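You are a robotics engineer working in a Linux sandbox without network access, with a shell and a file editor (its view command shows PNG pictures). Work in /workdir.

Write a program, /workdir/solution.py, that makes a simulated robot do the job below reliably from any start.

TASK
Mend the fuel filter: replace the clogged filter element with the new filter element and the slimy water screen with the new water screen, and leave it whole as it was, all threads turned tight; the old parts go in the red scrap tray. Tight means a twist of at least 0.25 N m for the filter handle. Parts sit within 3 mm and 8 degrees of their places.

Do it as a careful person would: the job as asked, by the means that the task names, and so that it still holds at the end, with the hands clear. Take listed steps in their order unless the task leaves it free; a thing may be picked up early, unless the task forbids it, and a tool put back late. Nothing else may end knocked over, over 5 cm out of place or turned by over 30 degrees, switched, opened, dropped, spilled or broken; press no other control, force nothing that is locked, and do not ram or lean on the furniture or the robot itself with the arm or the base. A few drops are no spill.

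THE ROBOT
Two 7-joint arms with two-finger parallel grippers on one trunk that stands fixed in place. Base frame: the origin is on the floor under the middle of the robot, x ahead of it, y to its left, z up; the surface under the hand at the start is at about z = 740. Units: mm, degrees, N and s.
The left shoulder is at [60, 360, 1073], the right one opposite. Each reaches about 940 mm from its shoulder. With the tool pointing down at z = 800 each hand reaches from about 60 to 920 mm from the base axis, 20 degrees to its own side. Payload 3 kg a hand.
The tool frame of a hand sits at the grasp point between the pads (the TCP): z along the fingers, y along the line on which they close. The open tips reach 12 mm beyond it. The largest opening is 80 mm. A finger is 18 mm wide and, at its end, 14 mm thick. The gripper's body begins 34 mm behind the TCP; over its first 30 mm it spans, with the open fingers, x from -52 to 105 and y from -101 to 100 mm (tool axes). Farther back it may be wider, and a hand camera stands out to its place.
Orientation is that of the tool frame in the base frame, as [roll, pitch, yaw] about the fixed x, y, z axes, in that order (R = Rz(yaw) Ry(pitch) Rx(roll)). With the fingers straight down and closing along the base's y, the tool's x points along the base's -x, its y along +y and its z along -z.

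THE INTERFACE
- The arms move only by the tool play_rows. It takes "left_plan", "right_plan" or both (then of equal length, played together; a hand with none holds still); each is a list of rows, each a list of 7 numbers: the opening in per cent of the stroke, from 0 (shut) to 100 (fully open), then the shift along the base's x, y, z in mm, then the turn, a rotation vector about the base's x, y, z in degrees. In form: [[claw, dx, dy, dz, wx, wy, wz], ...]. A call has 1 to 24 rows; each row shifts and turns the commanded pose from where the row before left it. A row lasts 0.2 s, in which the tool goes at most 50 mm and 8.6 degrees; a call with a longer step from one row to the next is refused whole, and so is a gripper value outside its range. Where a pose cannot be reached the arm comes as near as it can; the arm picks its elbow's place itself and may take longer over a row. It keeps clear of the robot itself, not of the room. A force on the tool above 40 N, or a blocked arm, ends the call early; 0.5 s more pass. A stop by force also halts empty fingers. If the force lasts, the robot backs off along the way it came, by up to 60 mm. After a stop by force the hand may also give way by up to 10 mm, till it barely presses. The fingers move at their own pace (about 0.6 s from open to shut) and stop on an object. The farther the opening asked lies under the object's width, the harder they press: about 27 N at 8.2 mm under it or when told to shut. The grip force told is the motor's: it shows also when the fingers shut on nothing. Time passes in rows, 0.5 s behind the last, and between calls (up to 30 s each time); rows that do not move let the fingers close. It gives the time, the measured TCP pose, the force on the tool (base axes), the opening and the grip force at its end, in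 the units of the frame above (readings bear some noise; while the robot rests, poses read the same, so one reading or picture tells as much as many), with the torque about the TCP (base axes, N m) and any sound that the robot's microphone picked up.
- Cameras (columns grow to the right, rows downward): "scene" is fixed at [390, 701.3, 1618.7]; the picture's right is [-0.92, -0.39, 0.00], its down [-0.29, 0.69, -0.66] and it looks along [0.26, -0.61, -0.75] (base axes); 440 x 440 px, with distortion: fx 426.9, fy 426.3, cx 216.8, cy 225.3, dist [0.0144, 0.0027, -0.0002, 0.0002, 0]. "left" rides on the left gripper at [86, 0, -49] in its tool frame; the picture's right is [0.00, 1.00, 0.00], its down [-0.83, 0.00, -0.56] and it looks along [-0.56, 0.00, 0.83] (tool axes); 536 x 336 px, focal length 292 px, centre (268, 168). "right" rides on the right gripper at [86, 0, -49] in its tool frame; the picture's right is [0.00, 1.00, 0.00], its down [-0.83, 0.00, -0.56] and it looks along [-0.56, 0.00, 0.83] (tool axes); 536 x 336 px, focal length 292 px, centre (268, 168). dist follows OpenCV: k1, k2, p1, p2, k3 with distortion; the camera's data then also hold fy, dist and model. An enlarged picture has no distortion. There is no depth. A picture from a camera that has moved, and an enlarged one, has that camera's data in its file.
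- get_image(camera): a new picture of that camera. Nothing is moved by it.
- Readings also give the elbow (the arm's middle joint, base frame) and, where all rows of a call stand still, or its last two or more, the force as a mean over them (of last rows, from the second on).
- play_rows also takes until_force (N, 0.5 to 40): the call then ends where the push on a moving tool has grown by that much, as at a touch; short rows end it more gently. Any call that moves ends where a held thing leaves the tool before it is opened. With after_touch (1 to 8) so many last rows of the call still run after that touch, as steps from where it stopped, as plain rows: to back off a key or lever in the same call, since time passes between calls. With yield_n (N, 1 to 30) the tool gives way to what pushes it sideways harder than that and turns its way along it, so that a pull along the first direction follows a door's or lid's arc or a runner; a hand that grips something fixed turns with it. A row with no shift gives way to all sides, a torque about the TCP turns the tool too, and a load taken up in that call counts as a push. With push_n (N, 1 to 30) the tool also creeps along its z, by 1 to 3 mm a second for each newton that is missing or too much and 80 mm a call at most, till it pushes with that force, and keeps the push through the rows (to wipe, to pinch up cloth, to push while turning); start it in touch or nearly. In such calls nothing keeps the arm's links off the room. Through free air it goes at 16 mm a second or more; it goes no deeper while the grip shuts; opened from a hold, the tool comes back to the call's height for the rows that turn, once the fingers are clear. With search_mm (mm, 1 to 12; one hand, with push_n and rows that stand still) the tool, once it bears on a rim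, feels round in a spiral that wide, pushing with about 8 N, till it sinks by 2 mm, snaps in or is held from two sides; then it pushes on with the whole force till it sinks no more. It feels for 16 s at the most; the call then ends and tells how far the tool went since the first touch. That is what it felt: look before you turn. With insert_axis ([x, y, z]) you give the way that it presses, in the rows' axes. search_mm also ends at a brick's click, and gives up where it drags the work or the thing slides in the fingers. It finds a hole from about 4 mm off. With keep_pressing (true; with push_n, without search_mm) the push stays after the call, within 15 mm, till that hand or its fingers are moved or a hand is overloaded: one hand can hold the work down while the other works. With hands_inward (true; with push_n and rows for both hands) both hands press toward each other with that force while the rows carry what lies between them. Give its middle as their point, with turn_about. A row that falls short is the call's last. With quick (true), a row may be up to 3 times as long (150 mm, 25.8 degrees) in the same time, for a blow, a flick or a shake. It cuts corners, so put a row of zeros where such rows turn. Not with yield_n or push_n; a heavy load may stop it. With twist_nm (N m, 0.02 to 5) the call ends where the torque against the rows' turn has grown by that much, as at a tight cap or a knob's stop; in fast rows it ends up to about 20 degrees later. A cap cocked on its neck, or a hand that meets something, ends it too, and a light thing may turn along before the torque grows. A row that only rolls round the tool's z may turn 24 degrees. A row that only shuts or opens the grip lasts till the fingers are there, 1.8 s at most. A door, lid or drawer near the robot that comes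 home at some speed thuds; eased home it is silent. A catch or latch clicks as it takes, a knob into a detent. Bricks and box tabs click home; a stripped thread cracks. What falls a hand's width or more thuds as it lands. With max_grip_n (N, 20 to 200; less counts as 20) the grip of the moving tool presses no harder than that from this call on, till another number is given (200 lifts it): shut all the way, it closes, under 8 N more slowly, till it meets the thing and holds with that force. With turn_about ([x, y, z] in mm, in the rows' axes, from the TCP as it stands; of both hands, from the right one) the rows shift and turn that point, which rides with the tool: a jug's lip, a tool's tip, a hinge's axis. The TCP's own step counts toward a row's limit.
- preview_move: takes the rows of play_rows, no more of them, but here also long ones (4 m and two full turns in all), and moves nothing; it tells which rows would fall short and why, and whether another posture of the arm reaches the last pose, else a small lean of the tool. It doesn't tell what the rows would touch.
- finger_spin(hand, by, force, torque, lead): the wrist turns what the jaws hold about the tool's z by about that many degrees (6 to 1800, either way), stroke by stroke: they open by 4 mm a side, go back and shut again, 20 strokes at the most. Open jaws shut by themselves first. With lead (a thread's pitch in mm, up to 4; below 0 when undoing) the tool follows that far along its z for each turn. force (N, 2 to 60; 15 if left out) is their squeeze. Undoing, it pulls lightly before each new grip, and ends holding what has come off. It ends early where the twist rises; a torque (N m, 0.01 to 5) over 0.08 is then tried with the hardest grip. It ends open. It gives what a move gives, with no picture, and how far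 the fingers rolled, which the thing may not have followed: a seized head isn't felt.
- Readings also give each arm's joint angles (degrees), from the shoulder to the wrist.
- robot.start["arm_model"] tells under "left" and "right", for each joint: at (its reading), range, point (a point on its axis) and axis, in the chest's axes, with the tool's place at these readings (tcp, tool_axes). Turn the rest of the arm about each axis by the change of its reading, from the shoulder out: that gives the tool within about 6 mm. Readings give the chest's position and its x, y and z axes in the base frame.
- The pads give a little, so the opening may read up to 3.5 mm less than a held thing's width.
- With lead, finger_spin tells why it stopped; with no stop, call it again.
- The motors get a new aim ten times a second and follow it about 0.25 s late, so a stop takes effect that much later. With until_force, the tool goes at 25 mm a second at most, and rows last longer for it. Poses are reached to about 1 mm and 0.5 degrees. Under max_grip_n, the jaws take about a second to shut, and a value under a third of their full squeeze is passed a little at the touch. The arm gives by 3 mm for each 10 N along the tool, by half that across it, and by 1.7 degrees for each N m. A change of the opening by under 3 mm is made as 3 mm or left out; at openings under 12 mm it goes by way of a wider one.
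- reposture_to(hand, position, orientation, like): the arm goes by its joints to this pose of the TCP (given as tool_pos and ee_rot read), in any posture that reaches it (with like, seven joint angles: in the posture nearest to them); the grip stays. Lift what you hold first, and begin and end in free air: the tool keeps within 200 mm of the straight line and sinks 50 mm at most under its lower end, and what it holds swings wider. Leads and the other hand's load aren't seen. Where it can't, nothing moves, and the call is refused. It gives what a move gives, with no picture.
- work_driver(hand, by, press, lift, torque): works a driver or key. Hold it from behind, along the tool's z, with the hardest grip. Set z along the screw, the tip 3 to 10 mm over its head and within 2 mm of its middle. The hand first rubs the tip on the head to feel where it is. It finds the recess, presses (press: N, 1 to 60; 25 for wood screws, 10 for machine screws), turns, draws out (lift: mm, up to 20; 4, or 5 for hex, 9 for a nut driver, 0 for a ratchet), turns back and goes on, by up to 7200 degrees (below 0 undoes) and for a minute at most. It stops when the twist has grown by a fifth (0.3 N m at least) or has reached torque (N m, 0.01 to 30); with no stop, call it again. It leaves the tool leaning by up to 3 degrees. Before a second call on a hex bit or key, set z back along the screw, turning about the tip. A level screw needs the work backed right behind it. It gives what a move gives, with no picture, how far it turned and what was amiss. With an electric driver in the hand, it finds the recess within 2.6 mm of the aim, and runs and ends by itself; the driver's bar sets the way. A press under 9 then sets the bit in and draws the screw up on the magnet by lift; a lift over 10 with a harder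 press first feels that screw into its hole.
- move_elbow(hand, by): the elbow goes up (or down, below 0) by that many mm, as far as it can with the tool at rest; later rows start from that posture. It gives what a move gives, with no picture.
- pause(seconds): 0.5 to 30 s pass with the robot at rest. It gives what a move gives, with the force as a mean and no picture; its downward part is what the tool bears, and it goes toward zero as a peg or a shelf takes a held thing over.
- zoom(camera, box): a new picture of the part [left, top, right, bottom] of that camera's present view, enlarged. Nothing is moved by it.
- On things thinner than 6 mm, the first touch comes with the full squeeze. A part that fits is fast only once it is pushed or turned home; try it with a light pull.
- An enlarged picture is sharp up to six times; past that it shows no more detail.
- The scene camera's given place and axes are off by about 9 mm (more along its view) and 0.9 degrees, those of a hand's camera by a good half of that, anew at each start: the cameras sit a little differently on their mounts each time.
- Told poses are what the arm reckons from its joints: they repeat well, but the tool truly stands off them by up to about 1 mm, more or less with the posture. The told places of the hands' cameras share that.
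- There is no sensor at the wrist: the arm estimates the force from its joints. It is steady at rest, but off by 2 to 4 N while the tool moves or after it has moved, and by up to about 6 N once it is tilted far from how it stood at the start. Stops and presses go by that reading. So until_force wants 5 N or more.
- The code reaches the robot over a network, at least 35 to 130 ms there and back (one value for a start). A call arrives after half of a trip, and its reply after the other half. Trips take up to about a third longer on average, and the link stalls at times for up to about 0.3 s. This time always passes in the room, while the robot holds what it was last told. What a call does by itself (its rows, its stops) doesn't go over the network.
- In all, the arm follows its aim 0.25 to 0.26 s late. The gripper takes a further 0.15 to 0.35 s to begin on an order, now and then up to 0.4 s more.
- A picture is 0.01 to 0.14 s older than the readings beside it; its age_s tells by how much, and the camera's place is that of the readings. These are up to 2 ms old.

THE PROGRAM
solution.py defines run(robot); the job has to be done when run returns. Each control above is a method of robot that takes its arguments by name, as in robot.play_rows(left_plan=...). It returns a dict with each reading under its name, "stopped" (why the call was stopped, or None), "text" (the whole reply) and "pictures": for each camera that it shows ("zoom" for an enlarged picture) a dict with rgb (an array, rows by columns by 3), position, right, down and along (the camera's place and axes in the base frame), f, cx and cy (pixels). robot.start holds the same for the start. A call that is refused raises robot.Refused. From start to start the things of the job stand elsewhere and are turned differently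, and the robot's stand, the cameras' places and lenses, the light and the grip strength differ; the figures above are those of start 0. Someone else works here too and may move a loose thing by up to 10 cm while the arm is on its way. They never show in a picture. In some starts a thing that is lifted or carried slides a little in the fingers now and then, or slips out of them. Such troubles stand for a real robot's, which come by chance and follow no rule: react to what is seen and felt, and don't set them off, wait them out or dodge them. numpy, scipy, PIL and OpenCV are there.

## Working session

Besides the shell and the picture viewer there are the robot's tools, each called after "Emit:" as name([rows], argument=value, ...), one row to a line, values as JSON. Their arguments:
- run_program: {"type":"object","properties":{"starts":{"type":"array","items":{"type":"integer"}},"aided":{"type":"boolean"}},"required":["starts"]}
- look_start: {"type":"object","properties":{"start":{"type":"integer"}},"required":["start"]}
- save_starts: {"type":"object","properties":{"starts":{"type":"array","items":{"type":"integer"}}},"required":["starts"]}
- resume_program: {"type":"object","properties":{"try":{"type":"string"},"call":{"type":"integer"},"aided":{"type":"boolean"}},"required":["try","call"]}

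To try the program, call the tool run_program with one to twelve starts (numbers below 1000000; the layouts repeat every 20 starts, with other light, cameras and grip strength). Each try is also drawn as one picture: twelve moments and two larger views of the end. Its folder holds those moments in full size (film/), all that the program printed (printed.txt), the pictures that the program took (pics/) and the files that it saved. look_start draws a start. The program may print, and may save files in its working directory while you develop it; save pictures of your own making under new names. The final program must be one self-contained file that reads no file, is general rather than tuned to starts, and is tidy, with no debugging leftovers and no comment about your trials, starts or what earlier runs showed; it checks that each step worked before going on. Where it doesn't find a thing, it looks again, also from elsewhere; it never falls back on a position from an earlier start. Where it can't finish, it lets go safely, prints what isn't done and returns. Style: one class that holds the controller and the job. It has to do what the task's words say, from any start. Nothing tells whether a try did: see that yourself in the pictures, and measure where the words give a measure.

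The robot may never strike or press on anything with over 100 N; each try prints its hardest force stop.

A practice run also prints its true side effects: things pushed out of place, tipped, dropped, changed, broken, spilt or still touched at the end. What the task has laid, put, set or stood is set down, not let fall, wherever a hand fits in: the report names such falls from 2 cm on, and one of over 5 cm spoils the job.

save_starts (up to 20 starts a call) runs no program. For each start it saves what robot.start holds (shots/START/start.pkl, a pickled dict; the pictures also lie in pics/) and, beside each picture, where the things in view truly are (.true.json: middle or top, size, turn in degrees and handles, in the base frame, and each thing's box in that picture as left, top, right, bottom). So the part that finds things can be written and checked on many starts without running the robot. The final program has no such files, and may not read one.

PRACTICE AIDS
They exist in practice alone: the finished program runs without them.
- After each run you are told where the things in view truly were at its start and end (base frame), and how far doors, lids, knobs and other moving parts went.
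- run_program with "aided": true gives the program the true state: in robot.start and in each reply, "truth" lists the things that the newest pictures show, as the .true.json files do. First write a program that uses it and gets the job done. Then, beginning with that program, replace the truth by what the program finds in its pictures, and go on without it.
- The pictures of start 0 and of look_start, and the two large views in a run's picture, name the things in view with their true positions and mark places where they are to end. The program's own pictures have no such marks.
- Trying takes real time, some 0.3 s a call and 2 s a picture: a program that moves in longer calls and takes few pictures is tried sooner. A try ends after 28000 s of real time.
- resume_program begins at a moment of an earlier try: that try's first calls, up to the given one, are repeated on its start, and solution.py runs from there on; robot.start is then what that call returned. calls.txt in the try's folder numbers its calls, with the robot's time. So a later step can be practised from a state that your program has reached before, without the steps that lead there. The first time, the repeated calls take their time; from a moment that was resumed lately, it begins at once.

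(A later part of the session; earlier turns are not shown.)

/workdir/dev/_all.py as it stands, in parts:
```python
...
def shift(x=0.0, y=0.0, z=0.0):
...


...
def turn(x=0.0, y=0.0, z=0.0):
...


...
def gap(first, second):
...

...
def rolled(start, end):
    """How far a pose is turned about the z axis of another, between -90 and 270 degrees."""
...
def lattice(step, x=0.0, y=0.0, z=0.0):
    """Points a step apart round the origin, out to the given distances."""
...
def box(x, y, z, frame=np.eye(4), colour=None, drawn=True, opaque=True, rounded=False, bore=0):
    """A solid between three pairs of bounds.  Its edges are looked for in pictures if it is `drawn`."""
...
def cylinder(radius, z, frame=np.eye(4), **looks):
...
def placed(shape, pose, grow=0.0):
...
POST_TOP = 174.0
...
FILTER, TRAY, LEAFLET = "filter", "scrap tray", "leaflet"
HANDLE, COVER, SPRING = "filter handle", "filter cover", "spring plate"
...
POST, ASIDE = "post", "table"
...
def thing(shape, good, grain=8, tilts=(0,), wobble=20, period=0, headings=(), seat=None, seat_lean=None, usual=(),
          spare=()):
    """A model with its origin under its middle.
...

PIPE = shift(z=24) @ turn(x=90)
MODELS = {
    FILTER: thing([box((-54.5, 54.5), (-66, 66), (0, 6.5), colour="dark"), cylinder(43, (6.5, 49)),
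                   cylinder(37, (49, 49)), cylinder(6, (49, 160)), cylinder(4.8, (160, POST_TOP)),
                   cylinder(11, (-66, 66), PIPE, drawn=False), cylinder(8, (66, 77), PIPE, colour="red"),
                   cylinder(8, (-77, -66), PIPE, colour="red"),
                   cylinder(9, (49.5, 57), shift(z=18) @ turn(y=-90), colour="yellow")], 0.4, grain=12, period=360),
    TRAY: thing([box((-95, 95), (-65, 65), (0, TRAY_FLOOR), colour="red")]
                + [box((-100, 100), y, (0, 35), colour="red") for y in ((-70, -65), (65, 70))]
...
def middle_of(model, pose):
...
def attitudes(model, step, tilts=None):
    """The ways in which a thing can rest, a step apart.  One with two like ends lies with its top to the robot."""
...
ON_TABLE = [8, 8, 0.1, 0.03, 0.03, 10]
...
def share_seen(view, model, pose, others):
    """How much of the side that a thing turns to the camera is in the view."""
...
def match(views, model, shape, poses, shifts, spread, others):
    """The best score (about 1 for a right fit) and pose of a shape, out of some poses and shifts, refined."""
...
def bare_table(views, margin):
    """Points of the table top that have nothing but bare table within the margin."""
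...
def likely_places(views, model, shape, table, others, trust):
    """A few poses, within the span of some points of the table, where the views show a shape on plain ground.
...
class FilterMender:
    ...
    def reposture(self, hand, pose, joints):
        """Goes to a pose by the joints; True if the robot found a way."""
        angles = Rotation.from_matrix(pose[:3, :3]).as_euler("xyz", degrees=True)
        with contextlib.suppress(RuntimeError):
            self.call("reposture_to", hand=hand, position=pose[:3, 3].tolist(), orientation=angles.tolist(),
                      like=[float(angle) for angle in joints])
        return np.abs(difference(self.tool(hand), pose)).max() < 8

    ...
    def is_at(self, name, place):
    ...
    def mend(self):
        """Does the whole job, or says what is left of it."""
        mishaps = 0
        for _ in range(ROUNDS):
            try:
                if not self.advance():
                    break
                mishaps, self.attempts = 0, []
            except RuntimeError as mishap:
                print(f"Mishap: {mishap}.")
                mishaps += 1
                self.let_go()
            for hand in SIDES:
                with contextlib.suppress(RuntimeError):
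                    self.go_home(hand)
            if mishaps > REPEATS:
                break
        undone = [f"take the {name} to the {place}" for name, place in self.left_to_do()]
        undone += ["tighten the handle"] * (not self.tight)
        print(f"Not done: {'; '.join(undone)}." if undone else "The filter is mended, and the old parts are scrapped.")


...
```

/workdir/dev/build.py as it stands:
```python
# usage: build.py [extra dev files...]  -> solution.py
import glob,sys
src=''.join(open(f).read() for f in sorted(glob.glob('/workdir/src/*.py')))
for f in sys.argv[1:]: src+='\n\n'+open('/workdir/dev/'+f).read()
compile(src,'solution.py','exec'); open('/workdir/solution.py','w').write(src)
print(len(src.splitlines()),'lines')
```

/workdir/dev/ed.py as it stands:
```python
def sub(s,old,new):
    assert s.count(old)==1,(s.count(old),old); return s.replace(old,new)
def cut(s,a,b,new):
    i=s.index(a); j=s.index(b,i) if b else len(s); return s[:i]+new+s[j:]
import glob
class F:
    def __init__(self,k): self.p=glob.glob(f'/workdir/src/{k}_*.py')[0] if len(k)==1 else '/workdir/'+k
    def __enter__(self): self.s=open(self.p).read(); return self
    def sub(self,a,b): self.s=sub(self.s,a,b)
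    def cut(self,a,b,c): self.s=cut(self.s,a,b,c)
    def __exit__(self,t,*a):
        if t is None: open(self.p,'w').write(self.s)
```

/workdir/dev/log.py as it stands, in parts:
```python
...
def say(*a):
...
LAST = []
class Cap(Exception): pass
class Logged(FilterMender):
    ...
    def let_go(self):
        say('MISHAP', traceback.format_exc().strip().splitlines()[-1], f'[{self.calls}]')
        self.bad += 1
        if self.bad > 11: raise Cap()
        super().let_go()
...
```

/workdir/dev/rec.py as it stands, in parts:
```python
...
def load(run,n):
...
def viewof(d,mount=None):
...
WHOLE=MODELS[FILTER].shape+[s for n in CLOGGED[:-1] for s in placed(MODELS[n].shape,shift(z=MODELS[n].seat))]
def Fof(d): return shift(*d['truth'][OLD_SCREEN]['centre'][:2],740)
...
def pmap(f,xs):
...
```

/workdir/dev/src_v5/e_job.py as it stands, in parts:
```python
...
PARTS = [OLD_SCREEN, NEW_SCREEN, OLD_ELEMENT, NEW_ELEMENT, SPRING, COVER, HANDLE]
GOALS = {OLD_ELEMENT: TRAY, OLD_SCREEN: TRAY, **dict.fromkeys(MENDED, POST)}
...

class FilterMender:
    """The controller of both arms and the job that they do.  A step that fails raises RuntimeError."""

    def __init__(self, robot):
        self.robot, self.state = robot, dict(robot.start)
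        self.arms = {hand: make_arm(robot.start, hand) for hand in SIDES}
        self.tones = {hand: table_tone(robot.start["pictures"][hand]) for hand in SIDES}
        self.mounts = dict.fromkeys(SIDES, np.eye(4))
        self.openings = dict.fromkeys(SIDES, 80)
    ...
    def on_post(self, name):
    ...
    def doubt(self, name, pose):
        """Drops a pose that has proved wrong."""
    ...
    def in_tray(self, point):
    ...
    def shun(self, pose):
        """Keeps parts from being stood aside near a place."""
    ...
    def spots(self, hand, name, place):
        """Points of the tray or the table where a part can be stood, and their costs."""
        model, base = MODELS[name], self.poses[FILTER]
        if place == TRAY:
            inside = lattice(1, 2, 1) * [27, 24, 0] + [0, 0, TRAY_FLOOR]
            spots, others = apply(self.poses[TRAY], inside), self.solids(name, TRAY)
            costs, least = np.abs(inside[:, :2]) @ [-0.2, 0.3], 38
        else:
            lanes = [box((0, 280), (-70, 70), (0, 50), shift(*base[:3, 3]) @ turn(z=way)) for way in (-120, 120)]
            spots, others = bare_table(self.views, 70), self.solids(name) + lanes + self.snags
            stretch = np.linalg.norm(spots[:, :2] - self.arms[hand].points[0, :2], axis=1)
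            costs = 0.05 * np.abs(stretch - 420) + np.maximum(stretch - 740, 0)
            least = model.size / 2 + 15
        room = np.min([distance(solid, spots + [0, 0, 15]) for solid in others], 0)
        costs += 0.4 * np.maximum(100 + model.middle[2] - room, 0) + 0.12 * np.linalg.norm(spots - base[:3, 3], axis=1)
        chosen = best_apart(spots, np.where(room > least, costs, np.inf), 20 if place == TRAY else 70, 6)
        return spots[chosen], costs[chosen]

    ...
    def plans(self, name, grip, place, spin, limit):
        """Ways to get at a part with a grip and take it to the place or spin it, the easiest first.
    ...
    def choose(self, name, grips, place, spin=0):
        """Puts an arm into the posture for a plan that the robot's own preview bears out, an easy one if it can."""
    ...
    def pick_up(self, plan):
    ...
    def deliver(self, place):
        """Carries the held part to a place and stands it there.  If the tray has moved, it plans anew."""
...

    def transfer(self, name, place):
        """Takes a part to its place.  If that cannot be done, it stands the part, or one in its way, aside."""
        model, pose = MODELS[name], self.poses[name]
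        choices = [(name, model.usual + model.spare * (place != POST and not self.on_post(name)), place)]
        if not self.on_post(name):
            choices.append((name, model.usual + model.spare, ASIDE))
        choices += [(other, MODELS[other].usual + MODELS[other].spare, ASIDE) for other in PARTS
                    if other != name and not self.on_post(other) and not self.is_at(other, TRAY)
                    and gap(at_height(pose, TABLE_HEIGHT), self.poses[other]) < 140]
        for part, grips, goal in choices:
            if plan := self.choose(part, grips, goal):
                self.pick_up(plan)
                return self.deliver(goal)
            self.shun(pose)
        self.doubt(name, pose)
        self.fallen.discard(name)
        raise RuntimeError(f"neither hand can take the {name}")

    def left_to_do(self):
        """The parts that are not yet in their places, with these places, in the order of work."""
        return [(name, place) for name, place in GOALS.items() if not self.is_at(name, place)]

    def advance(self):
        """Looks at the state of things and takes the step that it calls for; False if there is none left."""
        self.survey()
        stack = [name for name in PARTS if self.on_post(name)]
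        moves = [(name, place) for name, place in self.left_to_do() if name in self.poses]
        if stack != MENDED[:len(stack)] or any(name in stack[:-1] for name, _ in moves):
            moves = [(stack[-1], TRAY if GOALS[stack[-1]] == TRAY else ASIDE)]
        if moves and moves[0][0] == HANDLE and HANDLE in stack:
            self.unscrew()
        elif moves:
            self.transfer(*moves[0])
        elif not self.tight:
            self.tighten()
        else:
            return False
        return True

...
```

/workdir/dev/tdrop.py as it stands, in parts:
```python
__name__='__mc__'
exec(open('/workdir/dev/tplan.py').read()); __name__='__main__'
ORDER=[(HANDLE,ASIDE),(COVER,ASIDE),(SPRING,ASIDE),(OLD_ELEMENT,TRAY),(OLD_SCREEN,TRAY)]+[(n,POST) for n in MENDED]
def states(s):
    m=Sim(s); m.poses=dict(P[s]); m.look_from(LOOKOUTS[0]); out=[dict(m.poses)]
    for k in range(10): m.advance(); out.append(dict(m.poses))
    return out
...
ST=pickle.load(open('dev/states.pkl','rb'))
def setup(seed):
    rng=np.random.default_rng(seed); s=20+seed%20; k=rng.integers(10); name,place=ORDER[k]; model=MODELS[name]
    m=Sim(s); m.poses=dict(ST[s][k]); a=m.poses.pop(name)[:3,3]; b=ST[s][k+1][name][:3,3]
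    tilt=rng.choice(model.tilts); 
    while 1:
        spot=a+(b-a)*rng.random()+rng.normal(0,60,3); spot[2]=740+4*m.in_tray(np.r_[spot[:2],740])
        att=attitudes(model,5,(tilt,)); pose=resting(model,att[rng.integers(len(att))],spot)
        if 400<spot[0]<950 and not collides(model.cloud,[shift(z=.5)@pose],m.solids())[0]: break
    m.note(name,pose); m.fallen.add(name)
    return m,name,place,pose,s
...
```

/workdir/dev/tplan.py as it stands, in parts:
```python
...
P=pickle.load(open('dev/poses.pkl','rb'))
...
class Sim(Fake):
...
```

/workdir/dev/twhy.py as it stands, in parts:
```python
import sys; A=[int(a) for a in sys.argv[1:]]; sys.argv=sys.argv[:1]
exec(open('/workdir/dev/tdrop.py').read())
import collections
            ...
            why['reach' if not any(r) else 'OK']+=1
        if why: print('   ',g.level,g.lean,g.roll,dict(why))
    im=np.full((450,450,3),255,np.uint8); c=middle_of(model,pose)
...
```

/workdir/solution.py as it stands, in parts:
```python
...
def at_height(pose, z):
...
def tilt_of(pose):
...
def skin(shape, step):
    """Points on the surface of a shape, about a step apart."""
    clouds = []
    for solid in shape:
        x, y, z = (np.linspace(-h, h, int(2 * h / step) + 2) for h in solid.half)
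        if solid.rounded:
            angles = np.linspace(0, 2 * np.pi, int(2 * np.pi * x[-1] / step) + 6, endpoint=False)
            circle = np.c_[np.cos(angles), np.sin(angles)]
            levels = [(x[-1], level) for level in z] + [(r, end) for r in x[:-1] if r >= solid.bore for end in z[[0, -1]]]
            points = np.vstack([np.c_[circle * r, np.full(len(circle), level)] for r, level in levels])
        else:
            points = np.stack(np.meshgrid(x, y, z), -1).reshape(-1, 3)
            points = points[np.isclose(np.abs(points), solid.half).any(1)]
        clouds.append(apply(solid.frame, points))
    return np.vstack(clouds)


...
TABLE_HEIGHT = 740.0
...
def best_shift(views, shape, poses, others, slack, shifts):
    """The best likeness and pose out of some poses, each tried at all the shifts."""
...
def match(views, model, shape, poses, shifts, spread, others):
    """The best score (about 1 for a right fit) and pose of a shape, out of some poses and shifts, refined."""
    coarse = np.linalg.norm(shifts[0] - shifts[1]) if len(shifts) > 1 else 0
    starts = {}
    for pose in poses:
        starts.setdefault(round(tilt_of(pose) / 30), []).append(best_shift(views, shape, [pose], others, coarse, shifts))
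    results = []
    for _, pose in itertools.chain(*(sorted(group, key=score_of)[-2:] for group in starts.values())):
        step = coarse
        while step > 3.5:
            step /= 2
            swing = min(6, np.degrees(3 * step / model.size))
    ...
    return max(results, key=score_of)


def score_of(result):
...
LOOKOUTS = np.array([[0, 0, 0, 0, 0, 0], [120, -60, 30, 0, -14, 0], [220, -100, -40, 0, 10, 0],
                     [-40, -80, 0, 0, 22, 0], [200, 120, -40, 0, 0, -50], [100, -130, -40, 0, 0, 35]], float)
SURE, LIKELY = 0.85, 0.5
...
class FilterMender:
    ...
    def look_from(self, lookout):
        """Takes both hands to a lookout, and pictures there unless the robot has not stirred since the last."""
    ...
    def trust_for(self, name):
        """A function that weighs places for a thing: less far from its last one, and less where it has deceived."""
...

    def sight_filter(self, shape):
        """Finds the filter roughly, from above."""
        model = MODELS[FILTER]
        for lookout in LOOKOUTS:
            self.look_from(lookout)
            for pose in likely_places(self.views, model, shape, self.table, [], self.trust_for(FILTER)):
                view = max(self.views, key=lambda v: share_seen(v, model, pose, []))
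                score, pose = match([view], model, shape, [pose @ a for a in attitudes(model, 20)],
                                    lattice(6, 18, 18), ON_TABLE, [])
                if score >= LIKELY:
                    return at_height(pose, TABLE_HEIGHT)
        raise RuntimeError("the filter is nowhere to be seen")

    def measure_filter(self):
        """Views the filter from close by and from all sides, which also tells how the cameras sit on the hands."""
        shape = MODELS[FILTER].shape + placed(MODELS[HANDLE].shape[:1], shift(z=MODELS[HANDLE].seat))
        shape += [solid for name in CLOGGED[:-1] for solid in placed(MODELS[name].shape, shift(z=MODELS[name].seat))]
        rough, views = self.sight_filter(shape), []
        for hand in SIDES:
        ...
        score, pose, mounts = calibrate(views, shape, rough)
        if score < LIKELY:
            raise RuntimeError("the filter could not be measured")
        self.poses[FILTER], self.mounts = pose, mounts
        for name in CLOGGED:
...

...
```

View /workdir/dev/m.png

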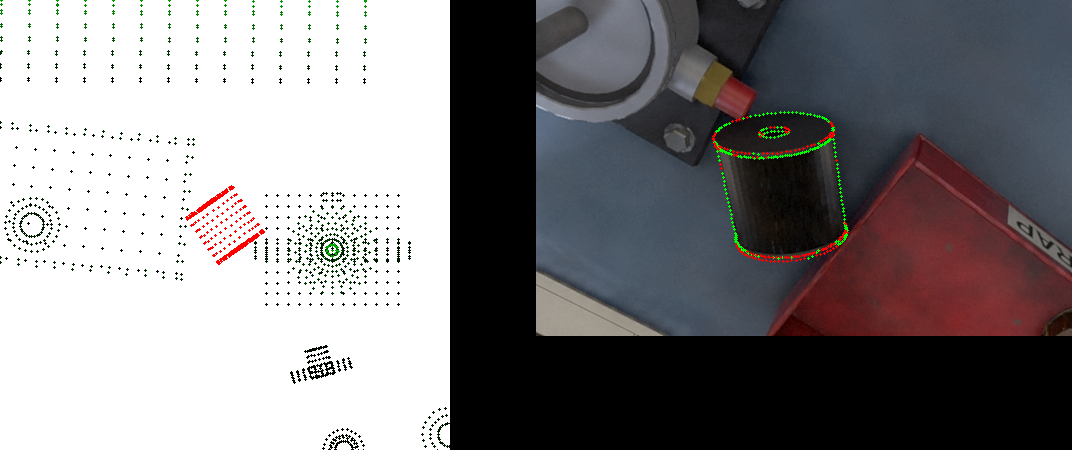

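```bash
cd /workdir && export OMP_NUM_THREADS=1 OPENBLAS_NUM_THREADS=1 && cat > dev/t2.py <<'E'
exec(open('/workdir/dev/ed.py').read())
with F('b') as f:
    f.cut('    FILTER: thing(','    TRAY: thing(','''    FILTER: thing([box((-54.5, 54.5), (-66, 66), (0, 6.5), colour="dark"), cylinder(43, (6.5, 49)),
                   cylinder(37, (49, 49)), cylinder(6, (49, 160)), cylinder(4.8, (160, POST_TOP)),
                   cylinder(11, (-66, 66), PIPE, drawn=False), cylinder(8, (66, 77), PIPE, colour="red"),
                   cylinder(8, (-77, -66), PIPE, colour="red"), cylinder(9, (-57, 57), DRAIN, drawn=False),
                   box((-51, 51), (-62, 62), (6.5, 13), drawn=False, opaque=False)], 0.4, grain=12, period=180),
''')
    f.sub('PIPE = shift(z=24) @ turn(x=90)\n','PIPE, DRAIN = shift(z=24) @ turn(x=90), shift(z=18) @ turn(y=90)\n')
with F('e') as f:
    f.cut('    def transfer(self','    def left_to_do','''    def blocker(self, name, grips, place):
        """The loose part that has to make way, with those nearer still, for a part to be taken; or None."""
        poses = self.poses
        loose = [other for other in PARTS if other != name and other in poses and not self.on_post(other)]
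        self.poses = dict(poses)
        for other in sorted(loose, key=lambda other: gap(poses[other], poses[name]))[:3]:
            del self.poses[other]
            if any(next(self.plans(name, grip, place, 0, np.inf), None) for grip in grips):
                break
        else:
            other = None
        self.poses = poses
        return other

    def shift_part(self, name, grips, place):
        """Takes a part to a place; False if no way was found to do so."""
        if plan := self.choose(name, grips, place):
            self.pick_up(plan)
            self.deliver(place)
        return plan is not None

    def transfer(self, name, place):
        """Takes a part to its place.  If that cannot be done, it stands the part, or one in its way, elsewhere."""
        model, loose = MODELS[name], not self.on_post(name)
        if self.shift_part(name, model.usual + model.spare * (loose and place != POST), place):
            return
        self.shun(self.poses[name])
        grips, place = (model.usual + model.spare, ASIDE) if loose else (model.usual, place)
        if loose and self.shift_part(name, grips, place):
            return
        other = self.blocker(name, grips, place)
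        if other and self.shift_part(other, MODELS[other].usual + MODELS[other].spare, parking_for(other)):
            return
        if loose and not self.in_tray(self.last_places[name]):
            self.doubt(name, self.poses[name])
        self.fallen.discard(name)
        raise RuntimeError(f"neither hand can take the {name}")

''')
    f.sub('''class FilterMender:''','''def parking_for(name):
    return TRAY if GOALS[name] == TRAY else ASIDE


class FilterMender:''')
    f.sub('moves = [(stack[-1], TRAY if GOALS[stack[-1]] == TRAY else ASIDE)]','moves = [(stack[-1], parking_for(stack[-1]))]')
    f.sub('''        costs += 0.4 * np.maximum(100 + model.middle[2] - room, 0) + 0.12 * np.linalg.norm(spots - base[:3, 3], axis=1)
''','''        costs += 0.4 * np.maximum(100 + model.middle[2] - room, 0) + 0.12 * np.linalg.norm(spots - base[:3, 3], axis=1)
        costs += 20 * (np.linalg.norm((spots - self.last_places[name])[:, :2], axis=1) < 15)
''')
    f.sub('"""Points of the tray or the table where a part can be stood, and their costs."""','"""Points of the tray or the table where a part can be stood, other than where it was, and their costs."""')
E
python dev/t2.py; grep -n "last_places" src/e_job.py; cat dev/cal.py | head -40
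```

```text
36:        self.poses, self.last_places, self.mistakes = {}, {}, {name: [] for name in MODELS}
68:                self.last_places[name] = self.tool(hand)[:3, 3]
234:        elif name in self.last_places and model.seat and np.linalg.norm(self.last_places[name][:2] - post) < 90:
246:            if name in self.last_places and model.seat and self.room_at(spot, name) < model.size / 2:
253:            away = np.linalg.norm((points - self.last_places.get(name, points))[..., :2], axis=-1)
259:        self.poses[name], self.last_places[name] = pose, middle_of(MODELS[name], pose)
419:        costs += 20 * (np.linalg.norm((spots - self.last_places[name])[:, :2], axis=1) < 15)
638:                self.held, self.last_places[held.name] = None, self.tool(held.hand)[:3, 3]
744:        if loose and not self.in_tray(self.last_places[name]):
exec(open('/workdir/dev/rec.py').read())
shape=WHOLE+placed(MODELS[HANDLE].shape[:1],shift(z=161))
def one(s):
    ds=allviews(runof(s)); k=[i for i,d in enumerate(ds) if FILTER in d['poses']][0]
    raw=[viewof(d,np.eye(4)) for d in ds[k-8:k]]; F=Fof(ds[0]); t=time.time()
    rng=np.random.default_rng(s)
    score,pose,mounts=calibrate(raw,shape,moved(F,np.r_[rng.normal(0,8,2),0,0,0,rng.normal(0,3)]))
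    ps=[likeness([from_tool(remounted(v,mounts[h])) for v in raw if v.hand==h],PAD_FACES,[],.3)[0] for h in SIDES]
    return s,difference(F,pose),score,pose,mounts,ps,time.time()-t
res=pmap(one,range(20,40))
pickle.dump({r[0]:r[3:5] for r in res},open('dev/cal.pkl','wb'))
if len(sys.argv)>1:
  for s,e,sc,pose,m,ps,t in res: print(s,e[[0,1,5]],f'{sc:.2f} {ps[0]:.2f} {ps[1]:.2f} {t:.0f}s',difference(np.eye(4),m['left']),difference(np.eye(4),m['right']))
np.set_printoptions(precision=2)
E=np.array([r[1] for r in res]); print(E.mean(0),E.std(0),np.mean([r[2] for r in res]),np.mean([r[5] for r in res]))
M=np.array([difference(np.eye(4),r[4][h]) for r in res for h in SIDES]); print(M.mean(0),M.std(0))
```

```bash
cd /workdir && export OMP_NUM_THREADS=1 OPENBLAS_NUM_THREADS=1 && cat > dev/t2.py <<'E'
exec(open('/workdir/dev/ed.py').read())
with F('e') as f:
    f.sub('''        if loose and not self.in_tray(self.last_places[name]):
            self.doubt(name, self.poses[name])
        self.fallen.discard(name)
''','''        self.fallen.discard(name)
        if loose and not self.is_at(name, GOALS[name]):
            self.doubt(name, self.poses[name])
''')
    f.sub('''        with contextlib.suppress(RuntimeError):
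            if self.held:
                self.deliver(ASIDE)''','''        with contextlib.suppress(Exception):
            if self.held:
                self.deliver(ASIDE)''')
    f.sub('''            except RuntimeError as mishap:
                print(f"Mishap''','''            except Exception as mishap:
                print(f"Mishap''')
with F('dev/log.py') as f:
    f.sub('class Cap(Exception)','class Cap(BaseException)')
    f.sub("say('MISHAP', traceback.format_exc().strip().splitlines()[-1], f'[{self.calls}]')","tb = traceback.format_exc().strip(); say('MISHAP', tb.splitlines()[-1] if 'RuntimeError' in tb.splitlines()[-1] else 'BUG ' + tb, f'[{self.calls}]')")
with F('dev/tplan.py') as f:
    f.sub("m=Sim(s); m.poses=dict(P[s]);","m=Sim(s); m.poses=dict(P[s]); m.last_places={n:middle_of(MODELS[n],p) for n,p in m.poses.items()};")
with F('dev/tdrop.py') as f:
    f.sub("m=Sim(s); m.poses=dict(ST[s][k]);","m=Sim(s); m.poses=dict(ST[s][k]); m.last_places={n:middle_of(MODELS[n],p) for n,p in m.poses.items()};")
E
python dev/t2.py; cp dev/cal.pkl dev/cal_v5.pkl; python dev/cal.py v
```

```text
20 [ 1.2 -0.   0.1] 0.95 0.45 0.60 9s [ 0.  -3.1  5.6  0.1 -0.5  0. ] [  3.    1.2 -11.   -0.    0.4  -0.1]
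21 [0.9 1.2 0.3] 0.98 0.58 0.68 11s [ 2.5 -0.9 -4.3  0.6 -0.2  0.1] [ 2.8  5.5  3.3 -0.1  0.2 -0.2]
22 [0.5 1.2 0.1] 1.01 0.52 0.66 8s [ -3.4  -3.7 -15.4   0.5  -0.1   0.6] [-0.7  3.  -8.6  0.4  0.4  0.5]
23 [-0.3 -0.2  0. ] 0.93 0.60 0.69 10s [1.9 0.6 1.3 0.4 0.2 0.3] [-5.3 -3.2  4.6  0.2 -0.5  0. ]
24 [ 0.2 -1.8  0.1] 0.84 0.32 0.48 11s [-0.5 -0.4  3.  -0.1 -0.6  0.8] [ 3.2  2.5 -8.5 -0.4 -0.  -0.4]
25 [-0.1  1.1  0.4] 0.94 0.55 0.55 11s [ 0.2 -0.9  9.1 -0.3  0.5 -0.4] [ 1.1 -2.1 -8.3  1.3 -0.3 -0.5]
26 [ 0.9 -0.3 -0.1] 0.99 0.45 0.68 9s [-3.4  0.6  2.6  0.   0.1  0.1] [ 7.6  0.2  9.   0.5 -0.2  0.2]
27 [ 1.2 -1.  -0. ] 0.91 0.56 0.61 10s [-0.4  2.8  0.5 -0.1  0.3 -0.4] [-3.4  5.6 -3.2  0.6 -0.2 -0.6]
28 [1.5 0.2 0.2] 0.99 0.49 0.60 8s [ 6.8 -1.7 -6.1  0.1 -0.3 -0.2] [ 0.8  1.6 -6.8  0.8 -0.1 -0.1]
29 [ 0.7 -0.8 -0.1] 0.96 0.52 0.57 10s [ -2.6   1.  -10.4   0.3   0.3   0.2] [ 1.9  0.3  5.6  0.6 -0.  -0.1]
30 [-0.7  0.4  0.1] 0.96 0.62 0.60 8s [-2.2  1.9 -4.4 -0.   0.4  0. ] [-5.3 -2.8  7.4  0.6  0.2 -0.1]
31 [-0.4 -0.4 -0.2] 0.86 0.57 0.61 11s [ 2.1  6.  -2.5 -0.1 -0.8 -0.1] [-1.8  0.  10.8  0.7 -0.4  0.5]
32 [ 1.   0.4 -0. ] 0.93 0.56 0.58 8s [-3.1  7.4 -5.5  0.   0.2  0. ] [ 2.1  3.3 -0.2  0.5  0.3  0.3]
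33 [-0.4  0.3 -0. ] 0.96 0.64 0.73 10s [1.6 2.9 5.4 0.4 0.6 0.6] [-3.   0.1 -4.2 -0.  -0.3  0.3]
34 [0.2 0.5 0.1] 0.97 0.57 0.53 8s [-5.  -1.2  2.   0.3  0.2 -0.3] [ 2.4  2.7 -3.9 -0.1  0.3 -0.1]
35 [0.2 0.4 0.3] 0.92 0.53 0.66 11s [-0.9  4.   2.1  0.2 -0.3 -0.1] [ 2.3  1.  -1.4  0.1 -0.5 -0.3]
36 [-0.6  0.5  0.3] 0.91 0.43 0.61 8s [-3.1  4.   0.8  0.4 -0.  -0.3] [0.9 0.6 6.5 0.4 0.5 0.3]
37 [ 0.4 -0.3 -0.1] 0.90 0.47 0.55 9s [-1.7 -3.3  7.7 -0.1  0.1  0. ] [ 1.1  0.4  1.4 -0.1 -0.4 -0.1]
38 [-0.8 -0.4 -0.1] 0.84 0.53 0.53 11s [-5.   0.7  0.1 -0.1  0.1 -0.2] [ 3.6  4.1 -6.7  1.2 -0.3  0.4]
39 [-0.5 -0.3  0.1] 0.91 0.55 0.71 11s [-1.5  0.6 -1.2  0.1 -0.3 -0.1] [ 1.  -2.1  2.2  0.6 -0.7  0.2]
[ 0.26  0.03  0.09  0.   -0.02  0.08] [0.7  0.74 0.11 0.01 0.01 0.16] 0.9332489267874975 0.5682655810149592
[-0.09  0.98 -0.54  0.27 -0.05  0.02] [3.07 2.71 6.15 0.36 0.36 0.31]
```

```bash
cd /workdir && export OMP_NUM_THREADS=1 OPENBLAS_NUM_THREADS=1 && cat > dev/t.py <<'E'
exec(open('/workdir/dev/rec.py').read())
runs=sorted(r.split('/')[-1] for r in glob.glob('runs/02[124]_*'))
shape=WHOLE+placed(MODELS[HANDLE].shape[:1],shift(z=161))
def one(run):
    ds=[load(run,1),load(run,2)]; views=[viewof(d,np.eye(4)) for d in ds]; F=Fof(ds[0]); model=MODELS[FILTER]
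    table=bare_table(views,30); out=[]
    for pose in likely_places(views,model,shape,table,[],lambda p:1+0*p[...,0]):
        view=max(views,key=lambda v:share_seen(v,model,pose,[]))
        score,pose=match([view],model,shape,[pose@a for a in attitudes(model,20)],lattice(6,18,18),ON_TABLE,[])
        out.append(f'{score:.2f}:{gap(pose,F):.0f}/{rolled(F,pose):.0f}')
    return run,out
for r in pmap(one,runs): print(*r)
E
python dev/t.py; python dev/tplan.py | cut -c1-260
```

```text
021_start52 ['0.70:14/178', '0.15:635/-1', '0.13:595/9', '0.08:247/3']
021_start53 ['0.82:1/0', '0.12:166/200', '0.12:173/67', '0.14:246/86']
021_start54 ['0.42:14/1', '0.12:467/-89', '0.14:232/81', '0.10:391/128']
021_start55 ['0.81:5/1', '0.10:287/182', '0.13:683/-49', '0.14:650/24']
021_start56 ['0.73:5/-0', '0.14:455/191', '0.13:264/44', '0.13:678/204']
021_start57 ['0.58:8/178', '0.44:242/243', '0.14:502/261', '0.12:204/199']
021_start58 ['0.69:4/-1', '0.13:385/92', '0.19:412/116', '0.18:215/80']
021_start59 ['0.66:10/-0', '0.09:474/258', '0.09:527/59', '0.14:602/149']
021_start60 ['0.57:2/0', '0.15:413/22', '0.13:463/266', '0.10:640/93']
021_start63 ['0.66:13/-1', '0.14:184/63', '0.09:568/160', '0.07:617/104']
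021_start65 ['0.58:3/0', '0.11:318/102', '0.13:220/77', '0.11:535/14']
021_start67 ['0.68:6/-1', '0.12:186/79', '0.13:243/127', '0.11:346/157']
022_start61 ['0.56:9/0', '0.16:380/104', '0.16:334/123', '0.14:367/157']
022_start62 ['0.80:7/-0', '0.17:314/158', '0.09:276/143', '0.13:80/28']
022_start64 ['0.82:11/-0', '0.12:296/59', '0.16:233/157', '0.08:650/154']
022_start66 ['0.65:6/-1', '0.13:367/262', '0.12:216/93', '0.14:212/189']
022_start68 ['0.96:2/1', '0.12:664/153', '0.08:592/104', '0.08:554/263']
022_start69 ['0.63:6/0', '0.20:276/163', '0.13:509/17', '0.10:543/167']
022_start70 ['0.67:10/0', '0.12:289/-4', '0.13:361/146', '0.13:220/175']
022_start71 ['0.59:3/-1', '0.14:258/86', '0.09:449/119', '0.14:171/207']
022_start73 ['0.74:4/0', '0.12:166/242', '0.09:584/-43', '0.13:169/66']
022_start74 ['0.57:13/-1', '0.21:228/64', '0.13:241/81', '0.12:398/121']
022_start76 ['0.79:7/0', '0.10:599/112', '0.10:226/230', '0.10:631/161']
022_start77 ['0.50:6/2', '0.29:238/232', '0.14:528/185', '0.11:498/264']
024_start78 ['0.80:2/-0', '0.17:406/107', '0.18:115/62', '0.11:345/118']
024_start79 ['0.52:12/177', '0.11:452/97', '0.12:441/197', '0.10:316/192']
024_start80 ['0.64:4/1', '0.17:407/178', '0.12:452/122', '0.12:576/26']
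024_start81 ['0.37:4/1', '0.16:407/119', '0.15:326/105', '0.18:207/67']
024_start82 ['0.75:10/1', '0.10:271/34', '0.17:315/-77', '0.15:90/185']
024_start83 ['0.73:3/-1', '0.13:177/191', '0.10:588/-57', '0.09:594/265']
024_start84 ['0.92:5/-0', '0.10:283/-82', '0.09:594/-59', '0.15:240/155']
024_start85 ['0.59:9/0', '0.13:329/246', '0.13:222/89', '0.10:496/203']
024_start86 ['0.73:9/0', '0.13:187/208', '0.11:614/173', '0.15:361/131']
024_start87 ['0.70:5/0', '0.13:199/95', '0.10:491/161', '0.09:479/9']
024_start88 ['0.63:10/-0', '0.12:649/165', '0.11:233/59', '0.11:361/80']
024_start89 ['0.63:7/-1', '0.11:215/39', '0.18:269/147', '0.12:264/68']
20 10s |han>No l0/0 460,110|cov>ta r0/165 440,-120|pla>ta l0/75 440,220|ele>sc l50/15|scr>sc l25/0|scr>po l50/-62|ele>po r50/-15|pla>po l0/75|cov>po l0/165|han>po l0/180|han>No l0/-180
21 7s |han>No l0/0 500,60|cov>ta l0/60 480,370|pla>ta l0/15 440,170|ele>sc l50/15|scr>sc l25/0|scr>po r50/58|ele>po l50/-71|pla>po l0/-120|cov>po l0/60|han>po l0/180|han>No l0/-180
22 7s |han>No l0/0 430,10|cov>ta r0/0 780,-210|pla>ta l0/0 430,90|ele>sc l50/15|scr>sc l25/30|scr>po r50/-11|ele>po r50/71|pla>po l0/105|cov>po r0/105|han>po l0/180|han>No l0/-180
23 7s |han>No l0/0 440,100|cov>ta r0/0 770,-170|pla>ta l0/0 690,330|ele>sc l50/15|scr>sc l25/-120|scr>po l50/-116|ele>po l50/23|pla>po l0/-135|cov>po r0/-135|han>po l0/180|han>No l0/-180
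24 8s |han>No l0/0 440,-60|cov>ta r0/0 790,-240|pla>ta r0/105 480,-400|ele>sc l50/0|scr>sc l25/15|scr>po r50/-34|ele>po r50/-64|pla>po r0/-120|cov>po r0/120|han>po l0/180|han>No l0/-180
25 8s |han>No l0/0 430,10|cov>ta r0/0 540,-430|pla>ta r0/0 430,-70|ele>sc l50/15|scr>sc l25/-120|scr>po r50/-36|ele>po r50/56|pla>po l0/105|cov>po r0/105|han>po l0/180|han>No l0/-180
26 7s |han>No l0/0 450,-40|cov>ta r0/0 760,-290|pla>ta r0/0 450,-110|ele>sc l50/15|scr>sc l25/0|scr>po r45/69|ele>po r50/52|pla>po l0/60|cov>po r0/-30|han>po l0/0|han>No l0/180
27 9s |han>No l0/0 440,-90|cov>ta r0/0 710,-440|pla>ta r0/-135 780,-220|ele>sc l50/15|scr>sc l25/30|scr>po r45/126|ele>po r50/142|pla>po r0/-135|cov>po r0/135|han>po l0/0|han>No l0/180
28 9s |han>No l0/0 440,10|cov>ta r0/0 780,-210|pla>ta l0/0 720,190|ele>sc l50/30|scr>sc l25/0|scr>po l50/2|ele>po r50/98|pla>po l0/-150|cov>po r0/-60|han>po l0/180|han>No l0/-180
29 6s |han>No r0/180 520,-100|cov>ta r0/-75 470,-440|pla>ta r0/0 460,-210|ele>sc l50/-60|scr>sc l25/-15|scr>po r50/-15|ele>po r50/49|pla>po r0/-30|cov>po r0/-75|han>po r0/0|han>No r0/0
30 9s |han>No l0/0 470,-30|cov>ta l0/-135 480,350|pla>ta r0/0 440,-140|ele>sc l50/0|scr>sc l25/0|scr>po r50/-30|ele>po r50/52|pla>po l0/105|cov>po l0/-135|han>po l0/180|han>No l0/-180
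31 7s |han>No l0/0 470,-30|cov>ta r0/-75 470,-420|pla>ta r0/0 450,-130|ele>sc l50/15|scr>sc l25/0|scr>po r50/-6|ele>po r50/-23|pla>po l0/45|cov>po r0/-75|han>po l0/0|han>No l0/180
32 7s |han>No l0/0 440,10|cov>ta r0/0 780,-200|pla>ta r0/0 440,-70|ele>sc l50/30|scr>sc l25/-120|scr>po l50/15|ele>po r50/86|pla>po l0/-30|cov>po r0/-30|han>po l0/0|han>No l0/180
33 7s |han>No l0/0 450,60|cov>ta r0/0 780,-190|pla>ta l0/0 450,130|ele>sc l50/30|scr>sc l25/-60|scr>po r45/71|ele>po r50/56|pla>po l0/135|cov>po r0/135|han>po l0/180|han>No l0/-180
34 15s |han>No l0/0 550,110|cov>ta l-10/105 470,360|pla>ta l0/135 470,210|ele>sc l50/15|scr>sc l25/0|scr>po r50/62|ele>po l50/26|pla>po l0/135|cov>po l-10/105 7s|han>po l0/180|han>No l0/-180
35 8s |han>No l0/0 440,10|cov>ta r0/0 540,-430|pla>ta l0/0 450,80|ele>sc l50/15|scr>sc l25/-120|scr>po r50/-24|ele>po r50/60|pla>po l0/-45|cov>po r0/-45|han>po l0/180|han>No l0/-180
36 7s |han>No l0/0 450,10|cov>ta r0/0 790,-240|pla>ta l0/150 740,160|ele>sc l50/15|scr>sc l25/0|scr>po r50/88|ele>po r50/49|pla>po l0/150|cov>po r0/120|han>po l0/180|han>No l0/-180
37 13s |han>No r0/180 570,-50|cov>ta r-10/-120 470,-180|pla>ta r0/-150 530,60|ele>sc l50/-45|scr>sc l25/0|scr>po r50/34|ele>po r50/49|pla>po r0/-150|cov>po r-10/-120 6s|han>po r0/180|han>No r0/0
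38 7s |han>No l0/0 440,20|cov>ta r0/0 770,-170|pla>ta r0/105 480,-350|ele>sc l50/15|scr>sc l25/-120|scr>po r50/-36|ele>po r50/-34|pla>po r0/-165|cov>po r0/15|han>po l0/0|han>No l0/180
39 7s |han>No l0/0 470,-40|cov>ta r0/0 790,-320|pla>ta r0/0 440,-140|ele>sc l50/15|scr>sc l25/0|scr>po r50/-15|ele>po r50/60|pla>po l0/135|cov>po r0/135|han>po l0/180|han>No l0/-180
```

```bash
cd /workdir && export OMP_NUM_THREADS=1 OPENBLAS_NUM_THREADS=1 && cat > dev/t2.py <<'E'
exec(open('/workdir/dev/ed.py').read())
with F('e') as f:
    f.cut('    def sight_filter(','    def measure_filter','''    def sight_filter(self, shape):
        """Finds the filter roughly, from above."""
        model, trust, best = MODELS[FILTER], self.trust_for(FILTER), (0, None)
        for lookout in LOOKOUTS:
            self.look_from(lookout)
            for pose in likely_places(self.views, model, shape, self.table, [], trust):
                view = max(self.views, key=lambda v: share_seen(v, model, pose, []))
                score, pose = match([view], model, shape, [pose @ a for a in attitudes(model, 20)],
                                    lattice(6, 18, 18), ON_TABLE, [])
                best = max(best, (score * trust(middle_of(model, pose)), pose), key=score_of)
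            if score_of(best) >= LIKELY:
                break
        self.look_from(LOOKOUTS[0])
        if score_of(best) < LIKELY / 2:
            raise RuntimeError("the filter is nowhere to be seen")
        return at_height(best[1], TABLE_HEIGHT)

''')
    f.sub('''        if score < LIKELY:
            raise RuntimeError("the filter could not be measured")''','''        if score < LIKELY:
            self.doubt(FILTER, rough)
            raise RuntimeError("the filter could not be measured")''')
with F('a') as f:
    f.sub('''            levels = [(x[-1], level) for level in z] + [(r, end) for r in x[:-1] if r >= solid.bore for end in z[[0, -1]]]
''','''            levels = [(x[-1], level) for level in z] + list(itertools.product(x[:-1][x[:-1] >= solid.bore], z[[0, -1]]))
''')
with F('c') as f:
    f.sub('''        starts.setdefault(round(tilt_of(pose) / 30), []).append(best_shift(views, shape, [pose], others, coarse, shifts))
''','''        group = starts.setdefault(round(tilt_of(pose) / 30), [])
        group.append(best_shift(views, shape, [pose], others, coarse, shifts))
''')
E
python dev/t2.py; awk 'length>120{print FILENAME": "FNR}' src/*.py; python dev/build.py; python -m pyflakes solution.py 2>&1 | head; timeout 560 python dev/tdrop.py r 0 60 | cut -c1-220 | grep -v '^ok'
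```

```text
1630 lines
python3.13: No module named pyflakes
FAIL 19 new water screen T0 at [782. -37.] relF [92.  3.] tray=False 3s |scr>po NONE|scr>ta NONE !!RuntimeError('neither hand 
FAIL 59 spring plate T116 at [579. -31.] relF [-110.    9.] tray=False 1s |pla>po NONE|pla>ta NONE !!RuntimeError('neither hand 
58 of 60
```

```bash
cd /workdir && export OMP_NUM_THREADS=1 OPENBLAS_NUM_THREADS=1 && sed -i 's/g.level,g.lean,g.roll,/g.level,g.lean,/' dev/twhy.py && python dev/twhy.py 19 59
```

```text
19 new water screen heading of axis [0. 0. 1.] leaflet [913.5 262.5]
    21 50 {'filt': 8, 'filt+elem': 8, 'elem': 1, 'leaf+elem': 4, 'filt+leaf': 3}
    21 45 {'filt': 8, 'filt+elem': 9, 'elem': 2, 'leaf+elem': 3, 'filt+leaf': 2}
    21 65 {'rise': 24}
    17 0 {'elem': 4, 'filt+elem': 6, 'filt': 10, 'reach': 4}
    17 20 {'filt': 13, 'filt+elem': 6, 'reach': 1, 'elem': 4}
    17 -20 {'elem': 3, 'leaf+elem': 1, 'filt+elem': 9, 'filt': 10, 'reach': 1}
    17 35 {'filt': 9, 'filt+elem': 10, 'elem': 5}
    17 45 {'filt': 8, 'filt+elem': 9, 'elem': 1, 'leaf+elem': 4, 'filt+leaf': 2}
    17 60 {'rise': 24}
    17 70 {'rise': 24}
    17 -35 {'elem': 4, 'leaf+elem': 1, 'filt+leaf+elem': 1, 'filt': 9, 'filt+elem': 9}
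    17 -45 {'rise': 24}
    17 -60 {'rise': 24}
59 spring plate heading of axis [ 0.  -0.9 -0.4] leaflet [913.5 262.5]
    1.5 -70 {'filt+scre+elem': 1}
    1.5 -80 {'filt+scre+elem': 1}
    1.5 100 {'filt+scre+elem': 1}
    1.5 180 {'rise': 2}
    1.5 90 {'filt+scre+elem': 1}
    1.5 110 {'filt+scre+elem': 1}
    1.5 -110 {'filt+scre+elem': 1}
    1.5 120 {'scre+elem': 1}
    1.5 -120 {'scre+elem': 1}
    1.5 135 {'filt+scre+elem': 1}
    1.5 -135 {'filt+tray+elem+scre+elem': 1}
    1.5 155 {'filt+scre+elem': 1}
    1.5 -155 {'rise': 1}
```

View /workdir/dev/m.png

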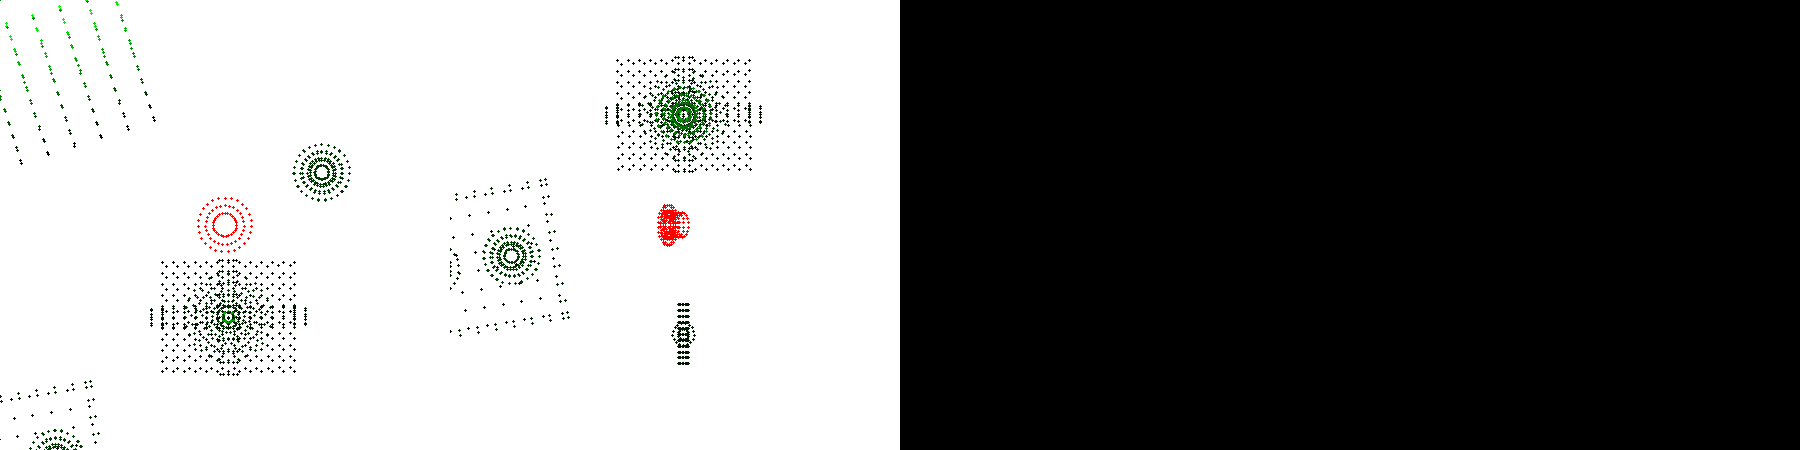

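```bash
cd /workdir && python dev/build.py log.py torture.py
```

```text
1739 lines
```

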